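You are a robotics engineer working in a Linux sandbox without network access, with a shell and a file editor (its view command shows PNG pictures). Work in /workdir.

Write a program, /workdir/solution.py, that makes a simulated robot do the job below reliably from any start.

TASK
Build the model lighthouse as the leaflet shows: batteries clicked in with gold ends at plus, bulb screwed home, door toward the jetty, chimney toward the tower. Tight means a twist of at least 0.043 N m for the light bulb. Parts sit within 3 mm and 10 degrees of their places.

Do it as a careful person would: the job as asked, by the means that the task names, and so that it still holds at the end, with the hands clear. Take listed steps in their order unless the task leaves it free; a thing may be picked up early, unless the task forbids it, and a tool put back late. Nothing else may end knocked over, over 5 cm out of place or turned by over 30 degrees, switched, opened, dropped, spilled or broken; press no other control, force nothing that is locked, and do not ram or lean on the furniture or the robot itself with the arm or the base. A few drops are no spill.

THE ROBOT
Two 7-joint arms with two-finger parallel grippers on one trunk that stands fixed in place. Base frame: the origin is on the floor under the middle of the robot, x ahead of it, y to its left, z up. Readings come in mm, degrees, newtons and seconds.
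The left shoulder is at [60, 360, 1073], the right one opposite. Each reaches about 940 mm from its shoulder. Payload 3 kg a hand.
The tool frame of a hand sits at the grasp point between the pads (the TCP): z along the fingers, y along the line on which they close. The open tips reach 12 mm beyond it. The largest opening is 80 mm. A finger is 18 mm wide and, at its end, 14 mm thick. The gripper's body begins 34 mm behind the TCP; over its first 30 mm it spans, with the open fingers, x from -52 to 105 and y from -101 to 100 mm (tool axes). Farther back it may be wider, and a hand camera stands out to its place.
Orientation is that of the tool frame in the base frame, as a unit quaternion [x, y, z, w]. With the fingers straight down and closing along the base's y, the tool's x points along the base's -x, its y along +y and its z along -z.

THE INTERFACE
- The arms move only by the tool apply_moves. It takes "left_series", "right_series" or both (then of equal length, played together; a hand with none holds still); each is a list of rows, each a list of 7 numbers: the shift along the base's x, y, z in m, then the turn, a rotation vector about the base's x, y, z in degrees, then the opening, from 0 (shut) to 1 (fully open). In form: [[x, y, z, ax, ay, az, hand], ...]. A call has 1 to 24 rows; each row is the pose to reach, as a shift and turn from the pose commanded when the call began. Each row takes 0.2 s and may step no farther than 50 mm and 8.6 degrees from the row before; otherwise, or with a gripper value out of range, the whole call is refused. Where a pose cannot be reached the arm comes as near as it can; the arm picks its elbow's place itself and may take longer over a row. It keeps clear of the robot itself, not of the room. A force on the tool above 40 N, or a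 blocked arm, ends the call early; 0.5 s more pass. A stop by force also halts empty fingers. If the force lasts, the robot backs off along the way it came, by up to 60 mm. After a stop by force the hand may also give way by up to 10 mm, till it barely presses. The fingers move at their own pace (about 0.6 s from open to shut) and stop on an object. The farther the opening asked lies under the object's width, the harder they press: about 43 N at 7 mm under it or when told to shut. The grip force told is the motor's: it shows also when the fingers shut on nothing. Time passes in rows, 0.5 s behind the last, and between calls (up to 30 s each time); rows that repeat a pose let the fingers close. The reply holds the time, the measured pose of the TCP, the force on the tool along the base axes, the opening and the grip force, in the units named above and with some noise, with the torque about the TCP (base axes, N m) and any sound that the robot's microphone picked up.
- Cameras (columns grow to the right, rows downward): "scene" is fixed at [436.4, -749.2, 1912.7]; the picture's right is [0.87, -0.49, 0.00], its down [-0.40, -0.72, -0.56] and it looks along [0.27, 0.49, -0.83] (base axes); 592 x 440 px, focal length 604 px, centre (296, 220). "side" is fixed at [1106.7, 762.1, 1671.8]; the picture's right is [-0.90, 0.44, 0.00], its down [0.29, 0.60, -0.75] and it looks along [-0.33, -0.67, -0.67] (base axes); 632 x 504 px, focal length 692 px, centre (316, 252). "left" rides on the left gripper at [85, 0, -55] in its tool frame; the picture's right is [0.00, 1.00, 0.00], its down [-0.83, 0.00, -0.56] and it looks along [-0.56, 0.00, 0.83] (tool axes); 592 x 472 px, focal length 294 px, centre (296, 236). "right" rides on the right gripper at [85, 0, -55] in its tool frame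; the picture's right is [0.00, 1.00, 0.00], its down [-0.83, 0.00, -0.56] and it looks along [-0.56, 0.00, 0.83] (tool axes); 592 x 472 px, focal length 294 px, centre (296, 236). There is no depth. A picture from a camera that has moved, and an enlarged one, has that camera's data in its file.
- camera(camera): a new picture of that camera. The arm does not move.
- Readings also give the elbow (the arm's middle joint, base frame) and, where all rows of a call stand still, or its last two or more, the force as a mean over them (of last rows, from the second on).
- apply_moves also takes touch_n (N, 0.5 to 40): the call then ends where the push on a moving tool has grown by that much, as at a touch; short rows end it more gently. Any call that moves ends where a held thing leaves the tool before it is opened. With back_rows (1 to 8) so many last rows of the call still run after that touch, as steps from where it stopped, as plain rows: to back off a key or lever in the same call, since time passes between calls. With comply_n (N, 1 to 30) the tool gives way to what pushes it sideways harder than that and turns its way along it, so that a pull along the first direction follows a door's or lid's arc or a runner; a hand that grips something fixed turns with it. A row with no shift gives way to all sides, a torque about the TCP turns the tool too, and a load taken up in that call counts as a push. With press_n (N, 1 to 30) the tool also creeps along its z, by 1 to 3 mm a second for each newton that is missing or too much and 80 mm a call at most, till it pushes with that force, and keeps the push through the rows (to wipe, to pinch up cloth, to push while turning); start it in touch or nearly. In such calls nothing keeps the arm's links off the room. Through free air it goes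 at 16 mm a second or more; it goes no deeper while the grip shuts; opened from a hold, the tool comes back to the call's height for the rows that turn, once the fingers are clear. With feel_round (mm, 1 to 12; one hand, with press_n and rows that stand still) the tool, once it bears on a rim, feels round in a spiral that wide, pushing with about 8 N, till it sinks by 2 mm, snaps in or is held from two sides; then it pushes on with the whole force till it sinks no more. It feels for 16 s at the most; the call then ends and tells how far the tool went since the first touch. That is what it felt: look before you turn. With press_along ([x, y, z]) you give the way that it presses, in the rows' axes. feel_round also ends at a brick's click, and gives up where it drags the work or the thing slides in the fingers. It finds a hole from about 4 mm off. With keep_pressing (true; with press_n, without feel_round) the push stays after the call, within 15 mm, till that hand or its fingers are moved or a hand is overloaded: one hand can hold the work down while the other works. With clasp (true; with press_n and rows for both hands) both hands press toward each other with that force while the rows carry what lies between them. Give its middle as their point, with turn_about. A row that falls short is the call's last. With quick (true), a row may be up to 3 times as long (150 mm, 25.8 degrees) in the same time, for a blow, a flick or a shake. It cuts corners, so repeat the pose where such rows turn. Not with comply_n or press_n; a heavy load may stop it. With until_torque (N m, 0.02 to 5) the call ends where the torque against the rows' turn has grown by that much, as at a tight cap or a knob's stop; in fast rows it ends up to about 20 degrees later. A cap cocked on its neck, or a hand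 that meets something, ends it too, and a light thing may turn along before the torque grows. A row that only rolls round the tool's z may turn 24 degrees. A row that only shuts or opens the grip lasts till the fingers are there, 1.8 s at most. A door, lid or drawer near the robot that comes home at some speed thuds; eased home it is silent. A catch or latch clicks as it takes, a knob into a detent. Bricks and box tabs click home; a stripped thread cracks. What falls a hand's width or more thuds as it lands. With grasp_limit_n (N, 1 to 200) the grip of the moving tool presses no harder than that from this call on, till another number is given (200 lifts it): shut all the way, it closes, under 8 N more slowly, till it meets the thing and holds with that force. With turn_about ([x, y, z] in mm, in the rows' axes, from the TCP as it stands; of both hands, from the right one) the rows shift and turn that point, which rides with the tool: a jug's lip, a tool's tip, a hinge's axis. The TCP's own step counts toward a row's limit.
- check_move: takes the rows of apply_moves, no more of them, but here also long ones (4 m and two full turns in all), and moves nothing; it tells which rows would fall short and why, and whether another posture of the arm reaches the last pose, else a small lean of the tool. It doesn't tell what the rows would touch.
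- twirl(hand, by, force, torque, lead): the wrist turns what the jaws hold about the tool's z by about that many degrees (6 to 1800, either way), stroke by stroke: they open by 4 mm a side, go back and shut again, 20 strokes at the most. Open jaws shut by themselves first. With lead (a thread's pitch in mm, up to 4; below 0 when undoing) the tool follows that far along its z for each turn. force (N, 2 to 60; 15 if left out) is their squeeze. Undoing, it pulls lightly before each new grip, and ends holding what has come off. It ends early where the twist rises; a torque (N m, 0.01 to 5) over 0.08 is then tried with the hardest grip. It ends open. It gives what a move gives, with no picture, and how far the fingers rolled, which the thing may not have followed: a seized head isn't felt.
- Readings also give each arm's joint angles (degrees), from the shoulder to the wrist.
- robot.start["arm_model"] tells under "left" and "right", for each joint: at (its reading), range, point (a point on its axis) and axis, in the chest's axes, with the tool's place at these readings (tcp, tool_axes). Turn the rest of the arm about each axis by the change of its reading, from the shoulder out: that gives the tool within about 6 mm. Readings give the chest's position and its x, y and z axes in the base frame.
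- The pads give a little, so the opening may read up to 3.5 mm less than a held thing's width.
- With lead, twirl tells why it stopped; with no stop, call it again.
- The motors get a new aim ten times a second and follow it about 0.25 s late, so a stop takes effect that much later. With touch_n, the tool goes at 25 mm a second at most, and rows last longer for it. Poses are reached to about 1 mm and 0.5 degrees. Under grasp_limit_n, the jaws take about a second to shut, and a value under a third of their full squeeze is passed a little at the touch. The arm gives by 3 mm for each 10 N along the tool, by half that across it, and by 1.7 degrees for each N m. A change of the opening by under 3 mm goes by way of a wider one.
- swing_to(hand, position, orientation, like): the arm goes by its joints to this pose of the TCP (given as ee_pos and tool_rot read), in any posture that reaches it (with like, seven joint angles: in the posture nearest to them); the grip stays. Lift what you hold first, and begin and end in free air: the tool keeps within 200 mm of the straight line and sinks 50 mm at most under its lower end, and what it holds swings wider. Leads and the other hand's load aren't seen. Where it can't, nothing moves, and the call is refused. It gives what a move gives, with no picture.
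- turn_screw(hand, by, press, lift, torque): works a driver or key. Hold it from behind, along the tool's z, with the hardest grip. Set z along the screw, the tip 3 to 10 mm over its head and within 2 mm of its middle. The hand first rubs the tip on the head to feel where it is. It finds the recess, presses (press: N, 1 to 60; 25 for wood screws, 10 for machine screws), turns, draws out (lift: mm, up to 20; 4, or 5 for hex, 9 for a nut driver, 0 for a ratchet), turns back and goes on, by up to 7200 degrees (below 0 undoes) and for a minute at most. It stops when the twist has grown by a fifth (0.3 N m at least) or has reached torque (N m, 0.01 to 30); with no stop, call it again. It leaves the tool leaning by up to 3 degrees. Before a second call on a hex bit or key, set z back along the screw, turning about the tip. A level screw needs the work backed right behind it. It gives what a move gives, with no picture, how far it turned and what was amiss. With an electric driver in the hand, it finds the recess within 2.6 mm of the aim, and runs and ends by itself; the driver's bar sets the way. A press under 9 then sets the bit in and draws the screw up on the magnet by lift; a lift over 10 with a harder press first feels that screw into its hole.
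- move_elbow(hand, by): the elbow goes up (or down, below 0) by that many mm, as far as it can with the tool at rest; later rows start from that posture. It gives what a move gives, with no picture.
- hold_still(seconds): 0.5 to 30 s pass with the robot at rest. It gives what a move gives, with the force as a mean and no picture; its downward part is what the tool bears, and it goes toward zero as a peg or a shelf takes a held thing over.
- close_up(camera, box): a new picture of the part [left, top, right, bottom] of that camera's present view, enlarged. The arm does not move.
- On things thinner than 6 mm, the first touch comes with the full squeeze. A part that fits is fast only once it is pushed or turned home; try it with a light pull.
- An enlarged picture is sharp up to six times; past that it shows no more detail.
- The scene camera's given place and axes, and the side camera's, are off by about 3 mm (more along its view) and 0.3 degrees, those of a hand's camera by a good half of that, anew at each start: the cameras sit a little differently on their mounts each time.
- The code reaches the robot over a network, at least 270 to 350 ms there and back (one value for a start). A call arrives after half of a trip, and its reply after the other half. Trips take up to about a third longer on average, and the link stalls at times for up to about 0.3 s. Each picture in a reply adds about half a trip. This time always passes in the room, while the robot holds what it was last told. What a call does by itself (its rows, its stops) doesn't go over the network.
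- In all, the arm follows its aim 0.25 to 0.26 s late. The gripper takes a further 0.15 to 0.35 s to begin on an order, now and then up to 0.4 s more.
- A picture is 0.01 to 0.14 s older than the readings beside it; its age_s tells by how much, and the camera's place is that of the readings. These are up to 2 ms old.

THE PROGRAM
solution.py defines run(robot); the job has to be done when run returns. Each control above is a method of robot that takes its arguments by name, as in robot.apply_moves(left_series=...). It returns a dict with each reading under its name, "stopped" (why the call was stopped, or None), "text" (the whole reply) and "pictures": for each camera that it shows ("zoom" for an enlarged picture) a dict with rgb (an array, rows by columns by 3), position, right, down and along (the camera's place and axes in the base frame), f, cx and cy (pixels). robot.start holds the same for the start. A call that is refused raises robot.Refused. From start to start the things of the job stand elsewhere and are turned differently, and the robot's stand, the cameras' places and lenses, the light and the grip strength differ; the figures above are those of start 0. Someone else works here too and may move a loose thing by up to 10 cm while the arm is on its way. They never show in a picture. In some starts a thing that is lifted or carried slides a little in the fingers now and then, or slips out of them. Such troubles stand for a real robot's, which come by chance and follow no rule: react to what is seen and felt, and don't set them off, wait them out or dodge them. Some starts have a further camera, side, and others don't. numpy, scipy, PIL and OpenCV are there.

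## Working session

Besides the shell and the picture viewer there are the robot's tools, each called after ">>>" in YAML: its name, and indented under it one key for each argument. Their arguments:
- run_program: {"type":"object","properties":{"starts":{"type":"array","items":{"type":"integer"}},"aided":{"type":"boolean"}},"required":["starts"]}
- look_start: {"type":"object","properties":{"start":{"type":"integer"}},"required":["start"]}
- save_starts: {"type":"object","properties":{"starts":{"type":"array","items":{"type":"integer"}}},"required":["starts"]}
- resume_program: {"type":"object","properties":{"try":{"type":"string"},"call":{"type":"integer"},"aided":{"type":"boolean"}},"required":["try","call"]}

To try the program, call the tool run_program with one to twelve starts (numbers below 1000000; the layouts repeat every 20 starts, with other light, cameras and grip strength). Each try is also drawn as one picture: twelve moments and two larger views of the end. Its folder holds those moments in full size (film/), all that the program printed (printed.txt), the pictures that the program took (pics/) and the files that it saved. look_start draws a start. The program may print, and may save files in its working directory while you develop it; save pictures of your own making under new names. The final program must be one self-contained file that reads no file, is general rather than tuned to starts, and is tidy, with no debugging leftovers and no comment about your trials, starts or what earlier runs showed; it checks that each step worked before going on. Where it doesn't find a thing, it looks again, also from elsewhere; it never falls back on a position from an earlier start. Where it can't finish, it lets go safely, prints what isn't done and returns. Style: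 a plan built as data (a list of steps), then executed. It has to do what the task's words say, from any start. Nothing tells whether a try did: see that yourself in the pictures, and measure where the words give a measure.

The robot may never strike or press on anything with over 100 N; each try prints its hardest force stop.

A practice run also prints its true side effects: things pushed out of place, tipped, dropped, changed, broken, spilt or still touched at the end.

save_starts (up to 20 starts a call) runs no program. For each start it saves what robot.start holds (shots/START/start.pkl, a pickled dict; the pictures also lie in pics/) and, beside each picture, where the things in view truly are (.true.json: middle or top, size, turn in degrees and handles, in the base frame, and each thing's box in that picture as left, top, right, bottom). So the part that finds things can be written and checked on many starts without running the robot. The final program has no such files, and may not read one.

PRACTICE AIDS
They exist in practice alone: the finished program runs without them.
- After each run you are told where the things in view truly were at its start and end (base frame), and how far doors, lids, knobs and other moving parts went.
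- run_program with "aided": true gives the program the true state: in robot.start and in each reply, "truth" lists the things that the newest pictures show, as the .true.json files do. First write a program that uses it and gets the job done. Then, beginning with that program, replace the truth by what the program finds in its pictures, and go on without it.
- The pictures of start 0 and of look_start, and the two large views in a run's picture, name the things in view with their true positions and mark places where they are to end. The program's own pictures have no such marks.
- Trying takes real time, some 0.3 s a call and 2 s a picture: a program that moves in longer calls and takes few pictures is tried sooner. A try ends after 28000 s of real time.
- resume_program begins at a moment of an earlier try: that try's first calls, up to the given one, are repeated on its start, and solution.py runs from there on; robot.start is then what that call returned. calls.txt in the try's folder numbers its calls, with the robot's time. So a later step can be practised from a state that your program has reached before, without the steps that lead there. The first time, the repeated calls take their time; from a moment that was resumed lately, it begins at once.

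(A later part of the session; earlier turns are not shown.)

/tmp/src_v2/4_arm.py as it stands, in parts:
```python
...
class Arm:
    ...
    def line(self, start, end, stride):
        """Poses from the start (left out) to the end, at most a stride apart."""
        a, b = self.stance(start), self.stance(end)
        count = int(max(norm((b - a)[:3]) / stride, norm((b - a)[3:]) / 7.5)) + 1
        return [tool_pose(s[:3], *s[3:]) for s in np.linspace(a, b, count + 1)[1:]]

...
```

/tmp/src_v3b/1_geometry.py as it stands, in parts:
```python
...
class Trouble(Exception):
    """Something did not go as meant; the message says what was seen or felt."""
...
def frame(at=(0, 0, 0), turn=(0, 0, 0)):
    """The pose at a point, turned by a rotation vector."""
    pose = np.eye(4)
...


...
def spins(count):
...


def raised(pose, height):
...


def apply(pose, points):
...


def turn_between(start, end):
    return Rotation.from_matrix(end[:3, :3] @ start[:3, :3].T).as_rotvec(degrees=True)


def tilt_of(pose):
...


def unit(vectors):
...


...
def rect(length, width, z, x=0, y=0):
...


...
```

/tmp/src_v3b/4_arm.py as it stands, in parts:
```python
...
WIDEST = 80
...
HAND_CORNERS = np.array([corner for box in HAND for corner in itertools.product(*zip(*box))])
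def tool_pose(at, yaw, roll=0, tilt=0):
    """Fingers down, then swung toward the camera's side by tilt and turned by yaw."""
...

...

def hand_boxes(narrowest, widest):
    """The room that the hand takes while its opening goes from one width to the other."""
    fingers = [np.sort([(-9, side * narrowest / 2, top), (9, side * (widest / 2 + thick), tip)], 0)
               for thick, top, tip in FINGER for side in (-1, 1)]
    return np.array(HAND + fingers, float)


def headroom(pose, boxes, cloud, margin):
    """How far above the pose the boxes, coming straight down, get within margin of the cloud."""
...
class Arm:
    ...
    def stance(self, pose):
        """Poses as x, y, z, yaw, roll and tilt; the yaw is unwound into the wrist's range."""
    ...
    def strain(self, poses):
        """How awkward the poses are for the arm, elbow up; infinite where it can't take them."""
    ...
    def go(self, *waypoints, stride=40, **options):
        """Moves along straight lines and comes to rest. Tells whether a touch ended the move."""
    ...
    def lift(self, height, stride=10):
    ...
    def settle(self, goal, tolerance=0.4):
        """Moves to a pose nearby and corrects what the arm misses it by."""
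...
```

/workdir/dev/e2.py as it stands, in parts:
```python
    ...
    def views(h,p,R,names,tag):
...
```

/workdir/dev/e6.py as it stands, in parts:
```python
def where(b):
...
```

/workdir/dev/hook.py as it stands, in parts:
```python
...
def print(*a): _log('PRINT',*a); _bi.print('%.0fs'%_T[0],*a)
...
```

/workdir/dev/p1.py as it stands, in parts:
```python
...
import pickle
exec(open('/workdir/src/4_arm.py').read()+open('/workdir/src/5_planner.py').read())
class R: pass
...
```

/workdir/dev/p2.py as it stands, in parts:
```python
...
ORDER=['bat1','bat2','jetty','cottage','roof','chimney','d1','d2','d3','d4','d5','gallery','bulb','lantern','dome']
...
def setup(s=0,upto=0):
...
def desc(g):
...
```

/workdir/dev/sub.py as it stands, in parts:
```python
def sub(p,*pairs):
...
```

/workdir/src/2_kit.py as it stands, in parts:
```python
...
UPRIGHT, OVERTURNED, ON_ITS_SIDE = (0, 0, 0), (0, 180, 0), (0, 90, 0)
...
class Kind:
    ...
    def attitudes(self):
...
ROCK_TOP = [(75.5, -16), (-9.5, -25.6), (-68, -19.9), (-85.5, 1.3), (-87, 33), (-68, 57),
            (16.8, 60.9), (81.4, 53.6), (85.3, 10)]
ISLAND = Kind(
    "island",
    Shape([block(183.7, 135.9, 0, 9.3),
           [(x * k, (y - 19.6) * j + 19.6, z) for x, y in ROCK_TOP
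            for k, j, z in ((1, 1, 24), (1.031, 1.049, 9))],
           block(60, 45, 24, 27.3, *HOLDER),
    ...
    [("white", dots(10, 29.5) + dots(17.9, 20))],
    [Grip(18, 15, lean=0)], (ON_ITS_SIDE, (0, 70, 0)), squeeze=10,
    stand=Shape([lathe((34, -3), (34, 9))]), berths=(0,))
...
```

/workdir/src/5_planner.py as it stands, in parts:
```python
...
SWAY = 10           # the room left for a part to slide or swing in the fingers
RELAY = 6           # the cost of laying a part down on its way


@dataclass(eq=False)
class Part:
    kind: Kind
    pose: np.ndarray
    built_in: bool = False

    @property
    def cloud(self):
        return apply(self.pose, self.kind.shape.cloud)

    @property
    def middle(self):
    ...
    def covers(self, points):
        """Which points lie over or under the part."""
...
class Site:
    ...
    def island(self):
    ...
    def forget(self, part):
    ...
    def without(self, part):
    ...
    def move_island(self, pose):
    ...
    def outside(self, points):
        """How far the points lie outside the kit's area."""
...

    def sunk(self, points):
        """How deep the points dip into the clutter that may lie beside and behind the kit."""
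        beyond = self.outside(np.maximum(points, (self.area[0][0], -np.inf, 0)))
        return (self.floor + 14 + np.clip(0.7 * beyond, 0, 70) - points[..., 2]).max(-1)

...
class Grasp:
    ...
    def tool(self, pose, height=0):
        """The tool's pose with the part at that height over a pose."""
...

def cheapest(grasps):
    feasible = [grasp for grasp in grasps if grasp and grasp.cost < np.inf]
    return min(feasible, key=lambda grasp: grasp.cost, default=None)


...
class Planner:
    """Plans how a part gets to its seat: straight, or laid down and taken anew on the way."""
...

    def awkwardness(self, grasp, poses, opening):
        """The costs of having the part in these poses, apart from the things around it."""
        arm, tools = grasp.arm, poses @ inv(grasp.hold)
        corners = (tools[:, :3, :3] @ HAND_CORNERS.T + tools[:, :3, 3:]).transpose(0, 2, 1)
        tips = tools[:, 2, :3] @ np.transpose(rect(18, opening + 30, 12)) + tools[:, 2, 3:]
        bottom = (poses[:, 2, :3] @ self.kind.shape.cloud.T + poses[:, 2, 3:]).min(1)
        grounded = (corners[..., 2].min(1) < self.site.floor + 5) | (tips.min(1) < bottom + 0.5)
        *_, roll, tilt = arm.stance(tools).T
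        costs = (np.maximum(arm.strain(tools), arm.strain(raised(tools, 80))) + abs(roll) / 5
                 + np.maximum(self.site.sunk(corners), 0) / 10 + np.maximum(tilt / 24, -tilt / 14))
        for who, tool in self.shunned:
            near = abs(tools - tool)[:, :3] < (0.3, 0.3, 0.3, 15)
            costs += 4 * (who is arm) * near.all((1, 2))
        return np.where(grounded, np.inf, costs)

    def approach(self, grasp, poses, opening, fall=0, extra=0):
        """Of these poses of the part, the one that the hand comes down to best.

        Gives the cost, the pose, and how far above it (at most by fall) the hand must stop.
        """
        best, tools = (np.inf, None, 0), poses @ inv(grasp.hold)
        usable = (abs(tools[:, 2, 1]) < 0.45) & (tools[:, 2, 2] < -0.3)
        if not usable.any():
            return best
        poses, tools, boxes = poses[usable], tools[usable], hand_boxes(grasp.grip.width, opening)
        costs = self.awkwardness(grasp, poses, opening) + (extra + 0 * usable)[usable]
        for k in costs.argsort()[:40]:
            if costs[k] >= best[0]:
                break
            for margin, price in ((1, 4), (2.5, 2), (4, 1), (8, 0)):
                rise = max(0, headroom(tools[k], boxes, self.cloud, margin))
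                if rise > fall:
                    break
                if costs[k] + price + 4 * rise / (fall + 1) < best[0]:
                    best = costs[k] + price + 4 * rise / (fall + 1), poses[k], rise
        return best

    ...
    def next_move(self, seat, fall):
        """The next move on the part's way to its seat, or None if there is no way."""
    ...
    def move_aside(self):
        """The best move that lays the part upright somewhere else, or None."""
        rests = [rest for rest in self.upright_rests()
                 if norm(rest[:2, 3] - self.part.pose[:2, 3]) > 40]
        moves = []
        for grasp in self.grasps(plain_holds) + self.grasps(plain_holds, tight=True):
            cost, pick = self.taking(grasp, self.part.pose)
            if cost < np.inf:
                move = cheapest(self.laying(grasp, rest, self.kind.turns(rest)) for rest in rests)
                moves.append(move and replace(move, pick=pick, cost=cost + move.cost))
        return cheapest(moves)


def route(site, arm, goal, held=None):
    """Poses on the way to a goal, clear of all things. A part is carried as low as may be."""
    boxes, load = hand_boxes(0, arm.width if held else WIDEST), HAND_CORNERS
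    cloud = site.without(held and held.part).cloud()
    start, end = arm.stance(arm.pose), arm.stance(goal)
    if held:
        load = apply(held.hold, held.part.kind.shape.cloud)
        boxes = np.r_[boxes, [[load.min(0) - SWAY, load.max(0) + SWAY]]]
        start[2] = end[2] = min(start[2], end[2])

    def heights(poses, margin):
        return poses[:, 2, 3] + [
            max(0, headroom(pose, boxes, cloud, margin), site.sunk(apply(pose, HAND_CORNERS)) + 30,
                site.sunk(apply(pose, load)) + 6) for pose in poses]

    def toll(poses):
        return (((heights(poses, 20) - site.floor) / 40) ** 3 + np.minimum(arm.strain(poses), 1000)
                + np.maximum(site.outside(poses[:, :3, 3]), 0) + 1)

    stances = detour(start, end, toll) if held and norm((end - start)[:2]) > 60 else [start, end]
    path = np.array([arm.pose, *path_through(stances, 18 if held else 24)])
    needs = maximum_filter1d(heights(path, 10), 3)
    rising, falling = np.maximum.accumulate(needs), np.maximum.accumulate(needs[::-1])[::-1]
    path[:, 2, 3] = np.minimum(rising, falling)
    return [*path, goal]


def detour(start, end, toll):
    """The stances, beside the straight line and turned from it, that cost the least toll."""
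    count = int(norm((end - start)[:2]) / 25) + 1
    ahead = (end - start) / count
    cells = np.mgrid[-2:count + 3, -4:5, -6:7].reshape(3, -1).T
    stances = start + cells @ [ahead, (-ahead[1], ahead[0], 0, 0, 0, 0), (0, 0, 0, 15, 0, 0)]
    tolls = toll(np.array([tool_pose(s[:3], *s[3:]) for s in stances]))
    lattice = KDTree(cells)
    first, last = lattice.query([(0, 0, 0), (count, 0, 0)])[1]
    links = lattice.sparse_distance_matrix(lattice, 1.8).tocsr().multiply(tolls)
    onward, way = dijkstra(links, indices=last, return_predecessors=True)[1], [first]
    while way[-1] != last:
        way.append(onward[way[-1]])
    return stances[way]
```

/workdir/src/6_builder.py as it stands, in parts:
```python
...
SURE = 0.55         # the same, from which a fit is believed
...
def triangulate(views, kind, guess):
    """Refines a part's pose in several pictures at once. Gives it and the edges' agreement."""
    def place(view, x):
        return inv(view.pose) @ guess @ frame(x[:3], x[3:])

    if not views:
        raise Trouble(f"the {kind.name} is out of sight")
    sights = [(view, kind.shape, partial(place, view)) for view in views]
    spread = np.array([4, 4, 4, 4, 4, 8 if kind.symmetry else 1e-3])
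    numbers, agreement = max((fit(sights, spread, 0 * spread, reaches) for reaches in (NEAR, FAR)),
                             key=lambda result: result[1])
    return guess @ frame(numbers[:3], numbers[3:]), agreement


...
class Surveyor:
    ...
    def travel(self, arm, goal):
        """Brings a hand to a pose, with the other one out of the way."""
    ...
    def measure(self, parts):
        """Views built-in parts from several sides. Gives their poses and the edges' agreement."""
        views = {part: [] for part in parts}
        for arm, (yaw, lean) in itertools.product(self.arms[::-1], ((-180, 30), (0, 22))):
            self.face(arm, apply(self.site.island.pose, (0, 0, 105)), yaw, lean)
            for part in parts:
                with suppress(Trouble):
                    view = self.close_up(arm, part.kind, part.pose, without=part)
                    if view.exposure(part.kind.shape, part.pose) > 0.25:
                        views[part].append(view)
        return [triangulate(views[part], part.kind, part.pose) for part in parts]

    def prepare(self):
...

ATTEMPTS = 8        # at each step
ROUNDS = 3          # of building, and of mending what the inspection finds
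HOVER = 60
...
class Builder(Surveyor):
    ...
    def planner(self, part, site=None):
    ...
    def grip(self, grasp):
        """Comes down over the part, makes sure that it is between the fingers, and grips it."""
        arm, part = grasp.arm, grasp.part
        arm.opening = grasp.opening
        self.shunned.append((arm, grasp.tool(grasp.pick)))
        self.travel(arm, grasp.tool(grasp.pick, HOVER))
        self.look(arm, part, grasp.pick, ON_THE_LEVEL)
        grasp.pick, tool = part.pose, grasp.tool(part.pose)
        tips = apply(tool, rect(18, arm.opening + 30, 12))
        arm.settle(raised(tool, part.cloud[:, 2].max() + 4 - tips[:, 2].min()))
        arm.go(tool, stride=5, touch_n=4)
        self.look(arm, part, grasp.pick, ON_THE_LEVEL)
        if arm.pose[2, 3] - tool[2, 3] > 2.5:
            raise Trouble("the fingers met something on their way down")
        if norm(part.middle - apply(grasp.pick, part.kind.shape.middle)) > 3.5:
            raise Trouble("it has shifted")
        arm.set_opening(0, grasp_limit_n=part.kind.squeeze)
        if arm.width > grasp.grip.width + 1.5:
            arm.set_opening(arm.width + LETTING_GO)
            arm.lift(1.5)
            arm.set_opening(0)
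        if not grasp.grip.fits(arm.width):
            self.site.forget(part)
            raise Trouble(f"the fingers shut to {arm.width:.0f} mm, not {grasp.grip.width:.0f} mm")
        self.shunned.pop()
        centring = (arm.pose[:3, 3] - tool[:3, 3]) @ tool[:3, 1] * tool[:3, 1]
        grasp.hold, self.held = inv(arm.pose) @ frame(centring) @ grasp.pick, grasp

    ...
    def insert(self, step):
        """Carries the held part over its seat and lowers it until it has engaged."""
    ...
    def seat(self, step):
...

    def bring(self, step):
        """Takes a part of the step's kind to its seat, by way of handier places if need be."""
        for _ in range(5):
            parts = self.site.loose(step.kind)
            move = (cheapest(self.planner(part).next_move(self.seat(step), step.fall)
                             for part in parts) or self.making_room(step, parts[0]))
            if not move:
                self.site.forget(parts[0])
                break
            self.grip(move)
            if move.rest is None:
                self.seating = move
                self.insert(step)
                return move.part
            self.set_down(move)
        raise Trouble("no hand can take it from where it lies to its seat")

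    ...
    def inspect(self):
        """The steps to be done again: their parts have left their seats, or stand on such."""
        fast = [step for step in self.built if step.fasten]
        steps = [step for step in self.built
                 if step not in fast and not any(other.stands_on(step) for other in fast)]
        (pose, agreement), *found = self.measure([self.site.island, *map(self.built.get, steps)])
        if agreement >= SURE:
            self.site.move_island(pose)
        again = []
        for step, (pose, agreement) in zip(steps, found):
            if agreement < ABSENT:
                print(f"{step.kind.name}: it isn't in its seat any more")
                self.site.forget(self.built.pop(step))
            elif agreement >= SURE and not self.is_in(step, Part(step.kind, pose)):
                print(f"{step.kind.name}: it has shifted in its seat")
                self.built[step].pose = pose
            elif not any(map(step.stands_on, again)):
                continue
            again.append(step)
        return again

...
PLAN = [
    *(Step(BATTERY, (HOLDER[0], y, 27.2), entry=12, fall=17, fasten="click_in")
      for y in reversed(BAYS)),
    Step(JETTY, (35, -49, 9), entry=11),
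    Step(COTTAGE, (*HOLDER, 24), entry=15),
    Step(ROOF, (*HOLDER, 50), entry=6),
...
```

```bash
cd /workdir; cat > /tmp/ed5.py <<'EOF'
import sys,re; sys.path.insert(0,'dev')
from sub import sub
sub('src/2_kit.py',("(ON_ITS_SIDE, (0, 70, 0)), squeeze=10,","(UPRIGHT, ON_ITS_SIDE, (0, 70, 0)), squeeze=10,"))
sub('src/5_planner.py',
 ('''    def awkwardness(self, grasp, poses, opening):
        """The costs of having the part in these poses, apart from the things around it."""
        arm, tools = grasp.arm, poses @ inv(grasp.hold)
        corners = (tools[:, :3, :3] @ HAND_CORNERS.T + tools[:, :3, 3:]).transpose(0, 2, 1)
        tips = tools[:, 2, :3] @ np.transpose(rect(18, opening + 30, 12)) + tools[:, 2, 3:]
        bottom = (poses[:, 2, :3] @ self.kind.shape.cloud.T + poses[:, 2, 3:]).min(1)
        grounded = (corners[..., 2].min(1) < self.site.floor + 5) | (tips.min(1) < bottom + 0.5)
        *_, roll''','''    def awkwardness(self, arm, tools):
        """The costs of these tool poses, apart from the things around them."""
        corners = (tools[:, :3, :3] @ HAND_CORNERS.T + tools[:, :3, 3:]).transpose(0, 2, 1)
        *_, roll'''),
 ("        return np.where(grounded, np.inf, costs)\n","        return np.where(corners[..., 2].min(1) < self.site.floor + 5, np.inf, costs)\n"),
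 ('''        usable = (abs(tools[:, 2, 1]) < 0.45) & (tools[:, 2, 2] < -0.3)
''','''        usable = ((abs(tools[:, 2, 1]) < 0.45) & (tools[:, 2, 2] < -0.3) & (
            lowest(tools, fingertips(opening)) > lowest(poses, self.kind.shape.cloud) + 0.5))
'''),
 ("self.awkwardness(grasp, poses, opening) +","self.awkwardness(grasp.arm, tools) +"),
 ('''        return cheapest(moves)

''','''        return cheapest(moves)

    def ways_out(self):
        """The level directions in which the part can be swept to more room, with their costs."""
        cloud = self.part.cloud
        walls = KDTree(self.cloud[self.cloud[:, 2] > cloud[:, 2].min() + 3, :2])
        for way in spins(16)[:, :3, 0]:
            rooms = [walls.query((cloud + share * SWEEP * way)[:, :2])[0].min()
                     for share in (0, 0.25, 0.5, 0.75, 1)]
            if min(rooms) > min(rooms[0] - 2, 3) and rooms[-1] > 4:
                beyond = self.site.outside(self.part.middle + SWEEP * way)
                yield way, max(40 - rooms[-1], 0) / 3 + max(beyond + 15, 0) / 3

    def sweeps(self, arm, way, opening, finger):
        """Ways for a fingertip to push the part from behind or to drag it by its top."""
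        cloud, middle = self.part.cloud, self.part.middle
        bottom, top = cloud[:, 2].min(), cloud[:, 2].max()
        tools = np.array([tool_pose((0, 0, 0), yaw, tilt=tilt) @ frame((0, finger, -12))
                          for yaw in range(0, 360, 15) for tilt in (0, -12, -22, 15, 30, 45)])
        tools[:, 2, 3] -= lowest(tools, fingertips(opening))
        behind = ((middle - cloud) @ way).max() + 20
        for back, height, price in ((behind, bottom + 4, 0), (behind, top - 5, 4), (0, top - 2, 8)):
            starts = frame((*(middle - back * way)[:2], height)) @ tools
            shift = (max(back - 20, 0) + SWEEP + 10) * way
            costs = price + np.maximum(self.awkwardness(arm, starts),
                                       self.awkwardness(arm, frame(shift) @ starts))
            for start, cost in zip(starts, costs):
                yield Sweep(arm, opening, start, shift, cost)

    def sweep_out(self):
        """The best sweep that gets the part out of a place where it can't be gripped, or None."""
        hands = itertools.product(self.arms, ((0, 0), (WIDEST, 47), (WIDEST, -47)))
        sweeps = [replace(sweep, cost=sweep.cost + price)
                  for (arm, fingers), (way, price) in itertools.product(hands, self.ways_out())
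                  for sweep in self.sweeps(arm, way, *fingers) if sweep.cost < np.inf]
        for sweep in sorted(sweeps, key=lambda sweep: sweep.cost):
            boxes = hand_boxes(sweep.opening, sweep.opening)
            if all(headroom(frame(share * sweep.shift) @ sweep.start, boxes, self.cloud, 2) <= 0
                   for share in (0, 0.25, 0.5, 0.75, 1)):
                return sweep

'''),
 ('''def cheapest(grasps):''','''@dataclass(eq=False)
class Sweep:
    """A level stroke of the fingertips."""
    arm: Arm
    opening: float
    start: np.ndarray
    shift: np.ndarray
    cost: float


def cheapest(grasps):'''),
 ("RELAY = 6           # the cost of laying a part down on its way\n","RELAY = 6           # the cost of laying a part down on its way\nSWEEP = 40          # how far a part is swept out of a tight place\n"),
)
sub('src/1_geometry.py',('''def turn_between(start, end):''','''def lowest(poses, points):
    """For each of the poses, the height of the lowest of the points given in its frame."""
    return (poses[..., 2, :3] @ np.transpose(points)).min(-1) + poses[..., 2, 3]


def turn_between(start, end):'''))
sub('src/4_arm.py',('''def hand_boxes(''','''def fingertips(opening):
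    return rect(18, opening + 30, 12)


def hand_boxes('''))
sub('src/6_builder.py',
 ('''        tips = apply(tool, rect(18, arm.opening + 30, 12))
        arm.settle(raised(tool, part.cloud[:, 2].max() + 4 - tips[:, 2].min()))
''','''        arm.settle(raised(tool, part.cloud[:, 2].max() + 4 - lowest(tool, fingertips(arm.opening))))
'''),
 ('''    if not views:
        raise Trouble(f"the {kind.name} is out of sight")
''',''),
 ('''        """Views built-in parts from several sides. Gives their poses and the edges' agreement."""
''','''        """Views built-in parts from several sides. Gives pose and agreement of those in sight."""
'''),
 ("        return [triangulate(views[part], part.kind, part.pose) for part in parts]\n",
  "        return {part: triangulate(seen, part.kind, part.pose)\n                for part, seen in views.items() if seen}\n"),
 ('''        (pose, agreement), *found = self.measure([self.site.island, *map(self.built.get, steps)])
        if agreement >= SURE:
            self.site.move_island(pose)
        again = []
        for step, (pose, agreement) in zip(steps, found):
''','''        found, again = self.measure([self.site.island, *map(self.built.get, steps)]), []
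        pose, agreement = found.get(self.site.island, (None, 0))
        if agreement >= SURE:
            self.site.move_island(pose)
        for step in steps:
            pose, agreement = found.get(self.built[step], (self.seat(step), 1))
'''),
 ('''            if not move:
                self.site.forget(parts[0])
                break
''','''            if not move:
                self.sweep_out(parts[0])
                break
'''),
 ('''    def bring(self, step):''','''    def sweep_out(self, part):
        """Sweeps a part toward more room, if a fingertip can get at it. It has to be found anew."""
        if sweep := self.planner(part).sweep_out():
            arm, arm.opening = sweep.arm, sweep.opening
            self.travel(arm, raised(sweep.start, HOVER))
            arm.settle(raised(sweep.start, 30))
            arm.go(sweep.start, stride=4, touch_n=3)
            arm.go(frame(sweep.shift) @ arm.pose, stride=5, touch_n=8)
            arm.lift(HOVER)
        self.site.forget(part)

    def bring(self, step):'''),
 ("ATTEMPTS = 8 ","ATTEMPTS = 10"),
)
EOF
python3 /tmp/ed5.py; awk 'length>100{print FILENAME": "FNR": "length}' src/*.py; cat dev/mc.py
```

```text
exec(open('/workdir/dev/p2.py').read().split("if __name__")[0])
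class Sim(Builder):
    def __init__(s,arms,site): s.arms=arms; s.site=site; s.shunned=[]; s.held=None; s.log=[]; s.seating=None
    def grip(s,m): s.log.append(m.part.kind.name[:7]+' '+desc(m))
    def insert(s,step): pass
    def set_down(s,m): m.part.pose=m.rest
def trial(k,mode,rng):
    arms,parts,I,site=setup(0,k); n=ORDER[k]; part=parts[n]; step=PLAN[k]
    if k==0: site.forget(parts['bat2']); 
    tree=KDTree(site.without(part).cloud()[:,:2]); p0=part.pose[:2,3]
    for _ in range(2000):
        if mode=='move':
            a=rng.uniform(0,6.283); xy=p0+rng.uniform(30,100)*np.array([np.cos(a),np.sin(a)]); att=part.kind.attitudes()[0]; yaw=-90+rng.uniform(-30,30); gap=10
        else:
            xy=p0+(np.array([760,-100])-p0)*rng.uniform(0,1)+rng.normal(0,35,2); A=part.kind.attitudes(); att=A[rng.integers(len(A)) if len(A)==1 else rng.integers(1,len(A))]; yaw=rng.uniform(0,360); gap=rng.choice([1,8])
        pose=frame((*xy,748),(0,0,yaw))@att; c=apply(pose,part.kind.shape.cloud)
        if (c[:,:2].min(0)>(645,-440)).all() and (c[:,:2].max(0)<(889,199)).all() and tree.query(c[:,:2])[0].min()>gap and not any(o.covers(c).any() for o in site.parts if o is not part and o.kind is not ISLAND) and not site.island.covers(c).any(): break
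    else: return None
    part.pose=pose; s=Sim(arms,site); t=time.process_time()
    try: s.bring(step); ok=True
    except Trouble: ok=False
    return ok,s.log,xy,yaw,tilt_of(pose),time.process_time()-t
if __name__=='__main__':
  mode=sys.argv[1]; N=int(sys.argv[2]); ks=eval(sys.argv[3]) if len(sys.argv)>3 else range(15)
  for k in ks:
    rng=np.random.default_rng(k); R=[r for r in (trial(k,mode,rng) for _ in range(N)) if r]
    print(f'{ORDER[k]:8s} ok {sum(r[0] for r in R)}/{len(R)} moves',''.join(str(len(r[1])) if r[0] else 'x' for r in R),'tmax %.0f'%max([r[5] for r in R]+[0]),' fails',[(*r[2].round().astype(int).tolist(),round(r[3]),round(r[4]),len(r[1])) for r in R if not r[0]][:6],flush=True)
    if len(sys.argv)>4:
        for r in R: print('   ',r[2],round(r[3]),round(r[4]),'%.0fs'%r[5],*r[1],sep=' | ')
```

```bash
cd /workdir; cat > dev/mc2.py <<'EOF'
exec(open('/workdir/dev/mc.py').read().split("def trial")[0])
from scipy.spatial import Delaunay
ROCK=Delaunay(np.array(ROCK_TOP))
def level(site,xy):
    p=apply(inv(site.island.pose),(*xy,0))[:2]
    return 24 if ROCK.find_simplex(p)>=0 else 9 if abs(p[0])<92 and abs(p[1])<68 else 0
def free(site,part,gap):
    c=part.cloud; o=site.without(part); cl=o.cloud(); w=cl[cl[:,2]>c[:,2].min()+3]
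    if part.middle[2]-748<24+part.kind.shape.radius and c[:,2].min()<770 and (ROCK.find_simplex(apply(inv(site.island.pose),c)[:,:2])>=0).any(): return False
    return KDTree(w[:,:2]).query(c[:,:2])[0].min()>gap and not any(x.covers(part.middle[None]).any() for x in o.parts if x.kind is not ISLAND)
class Sim2(Sim):
    def sweep_out(s,part):
        t=time.process_time(); w=s.planner(part).sweep_out()
        if not w: s.log.append('nosweep %.0fs'%(time.process_time()-t)); s.dead=True; return
        s.log.append(f'SWEEP {w.arm.side[0]} o{w.opening} {w.arm.stance(w.start)} {w.shift[:2]} c{w.cost:.0f} %.0fs'%(time.process_time()-t))
        part.pose=frame(SWEEP*unit(w.shift))@part.pose
        for _ in range(12):
            part.pose=raised(part.pose,748+level(s.site,part.middle[:2])-part.cloud[:,2].min())
            if free(s.site,part,0.5): break
            part.pose=frame(3*unit(w.shift))@part.pose
def trial(k,rng):
    arms,parts,I,site=setup(0,k); part=parts[ORDER[k]]; step=PLAN[k]
    if k==0: site.forget(parts['bat2'])
    for _ in range(3000):
        xy=np.array([760,-68 if k>5 else -150])+rng.normal(0,50,2)-(15,0); A=part.kind.attitudes(); att=A[rng.integers(len(A))]; yaw=rng.uniform(0,360)
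        part.pose=frame((*xy,748+level(site,xy)),(0,0,yaw))@att
        if xy[0]>650 and free(site,part,2) and not free(site,part,rng.choice([6,15,30])): break
    else: return
    s=Sim2(arms,site); s.dead=False; t=time.process_time(); info=(*xy.round().astype(int).tolist(),level(site,xy),round(yaw),round(tilt_of(part.pose)))
    for n in range(4):
        try: s.bring(step); return n,s.log,info,time.process_time()-t
        except Trouble:
            if s.dead: break
    return 'x',s.log,info,time.process_time()-t
if __name__=='__main__':
  for k in eval(sys.argv[2]):
    rng=np.random.default_rng(k); R=[r for r in (trial(k,rng) for _ in range(int(sys.argv[1]))) if r]
    print(f'{ORDER[k]:8s} sweeps',''.join(str(r[0]) for r in R),'tmax %.0f'%max([r[3] for r in R]+[0]),'fails',[r[2] for r in R if r[0]=='x'],flush=True)
    if len(sys.argv)>3:
        for r in R:
            if r[0]: print('   ',r[2],*r[1],sep=' | ')
EOF
cd dev; export OMP_NUM_THREADS=1; (timeout 550 python3 mc2.py 14 '[12,13]' v > /tmp/a.txt 2>&1 &  timeout 550 python3 mc2.py 14 '[14,11]' v > /tmp/b.txt 2>&1; wait); cut -c1-330 /tmp/a.txt /tmp/b.txt
```

```text
bulb     sweeps 0xxxxx010x1020 tmax 44 fails [(826, -128, 0, 41, 70), (834, -24, 0, 93, 70), (731, -104, 24, 79, 70), (786, -99, 24, 72, 0), (799, -10, 0, 342, 70), (783, -111, 24, 20, 70)]
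    | (826, -128, 0, 41, 70) | nosweep 12s
    | (834, -24, 0, 93, 70) | nosweep 6s
    | (731, -104, 24, 79, 70) | nosweep 17s
    | (786, -99, 24, 72, 0) | nosweep 8s
    | (799, -10, 0, 342, 70) | SWEEP l o0 [796.8  -1.5 781.1 105.    0.   45. ] [ 0. 50.] c11 8s | SWEEP l o80 [ 761.3   90.4  766.9 -180.     0.    30. ] [ 59.4 -24.6] c1 1s | SWEEP l o80 [ 818.4   85.8  766.9 -195.     0.    30. ] [ 45.1 -45.1] c5 2s | nosweep 2s
    | (747, -17, 0, 270, 0) | SWEEP l o80 [757.  -1. 788. -45.   0. -22.] [41.7 41.7] c9 11s | bulb l w18/15 c15.4 y-60>-30 t-24>-24 ro0>0 r0 seat
    | (783, -111, 24, 20, 70) | nosweep 4s
    | (787, -13, 0, 133, 90) | SWEEP l o80 [ 742.3    3.4  778.4 -105.     0.   -22. ] [ 0. 50.] c10 8s | bulb l w18/15 c16.3 y-47>-160 t-18>72 ro0>0 r0 seat
    | (731, -96, 24, 283, 70) | SWEEP r o80 [ 710.2 -139.7  805.1  165.     0.    45. ] [-50.   0.] c11 10s | SWEEP r o80 [ 701.6 -176.1  785.9    0.     0.   -12. ] [-25.   60.3] c9 4s | bulb r w18/15 c38.2 y103>90 t50>30 ro0>0 r0 to [ 683.  -260.7] tilt 90>90 | bulb r w18/15 c17.3 y90>130 t-18>72 ro0>0 r0 seat
lantern  sweeps 020x000x000020 tmax 30 fails [(830, -24, 0, 8, 90), (854, -93, 0, 14, 0)]
    | (772, 3, 0, 1, 90) | SWEEP l o80 [693.1 -37.3 795.5 -75.    0.  -22. ] [53.3 53.3] c6 6s | SWEEP l o80 [ 756.9   77.9  766.9 -180.     0.    30. ] [67.2  0. ] c1 1s | lantern l w38/15 c37.8 y-176>-88 t17>18 ro20>10 r0 to [763.   67.1] tilt 90>90 | lantern l w38/15 c13.3 y-90>-160 t-18>72 ro0>0 r0 seat
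    | (830, -24, 0, 8, 90) | SWEEP l o0 [828.2 -16.1 798.8 105.    0.   45. ] [19.1 46.2] c17 4s | SWEEP l o80 [ 817.6   92.3  766.8 -195.     0.    45. ] [ 53.3 -53.3] c8 2s | nosweep 2s
    | (854, -93, 0, 14, 0) | nosweep 7s
    | (737, 7, 0, 6, 90) | SWEEP l o80 [658.4 -16.7 766.8  90.    0.   45. ] [53.1 53.1] c3 6s | SWEEP l o80 [ 686.5   42.6  764.  -120.     0.    -0. ] [66.1 27.4] c0 1s | lantern l w38/15 c34.0 y-173>-90 t6>6 ro10>0 r0 to [763.   67.1] tilt 90>90 | lantern l w38/15 c13.3 y-90>-160 t-18>72 ro0>0 r0 seat
dome     sweeps 0x00200x000010 tmax 43 fails [(796, -112, 24, 269, 90), (835, -88, 0, 2, 134)]
    | (796, -112, 24, 269, 90) | nosweep 5s
    | (764, -2, 0, 2, 90) | SWEEP l o80 [763.9   4.1 801.1 -45.    0.  -22. ] [51.6 51.6] c8 9s | SWEEP l o80 [707.    2.4 766.5 -75.    0.  -22. ] [66.7 27.6] c2 1s | dome l w44/6 c34.2 y-177>-90 t6>6 ro20>0 r0 to [763.   65.6] tilt 90>90 | dome l w44/6 c12.3 y-90>-160 t-18>72 ro0>0 r0 seat
    | (835, -88, 0, 2, 134) | nosweep 8s
    | (690, -85, 9, 278, 134) | SWEEP r o80 [677.7 -76.9 802.8  30.    0.  -12. ] [-24.4  58.8] c13 7s | dome r w44/6 c49.3 y98>180 t34>34 ro0>0 r0 to [749.7  84.1] tilt 134>134 | dome l w44/6 c29.9 y-180>-135 t-2>42 ro0>0 r0 to [757.9 111. ] tilt 90>90 | dome l w44/6 c14.8 y-135>-160 t-18>72 ro0>0 r0 seat
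gallery  sweeps 10000x0x000000 tmax 33 fails [(846, -28, 0, 313, 180), (842, -21, 0, 296, 0)]
    | (730, -94, 24, 25, 90) | SWEEP l o80 [ 692.6  -65.4  838.9 -135.     0.    30. ] [-46.2  19.1] c13 6s | gallery r w54/3 c34.2 y211>45 t29>30 ro21>0 r0 to [ 696.3 -278.6] tilt 90>90 | gallery r w54/3 c12.3 y45>130 t-18>72 ro0>0 r0 seat
    | (846, -28, 0, 313, 180) | nosweep 3s
    | (842, -21, 0, 296, 0) | nosweep 3s
```

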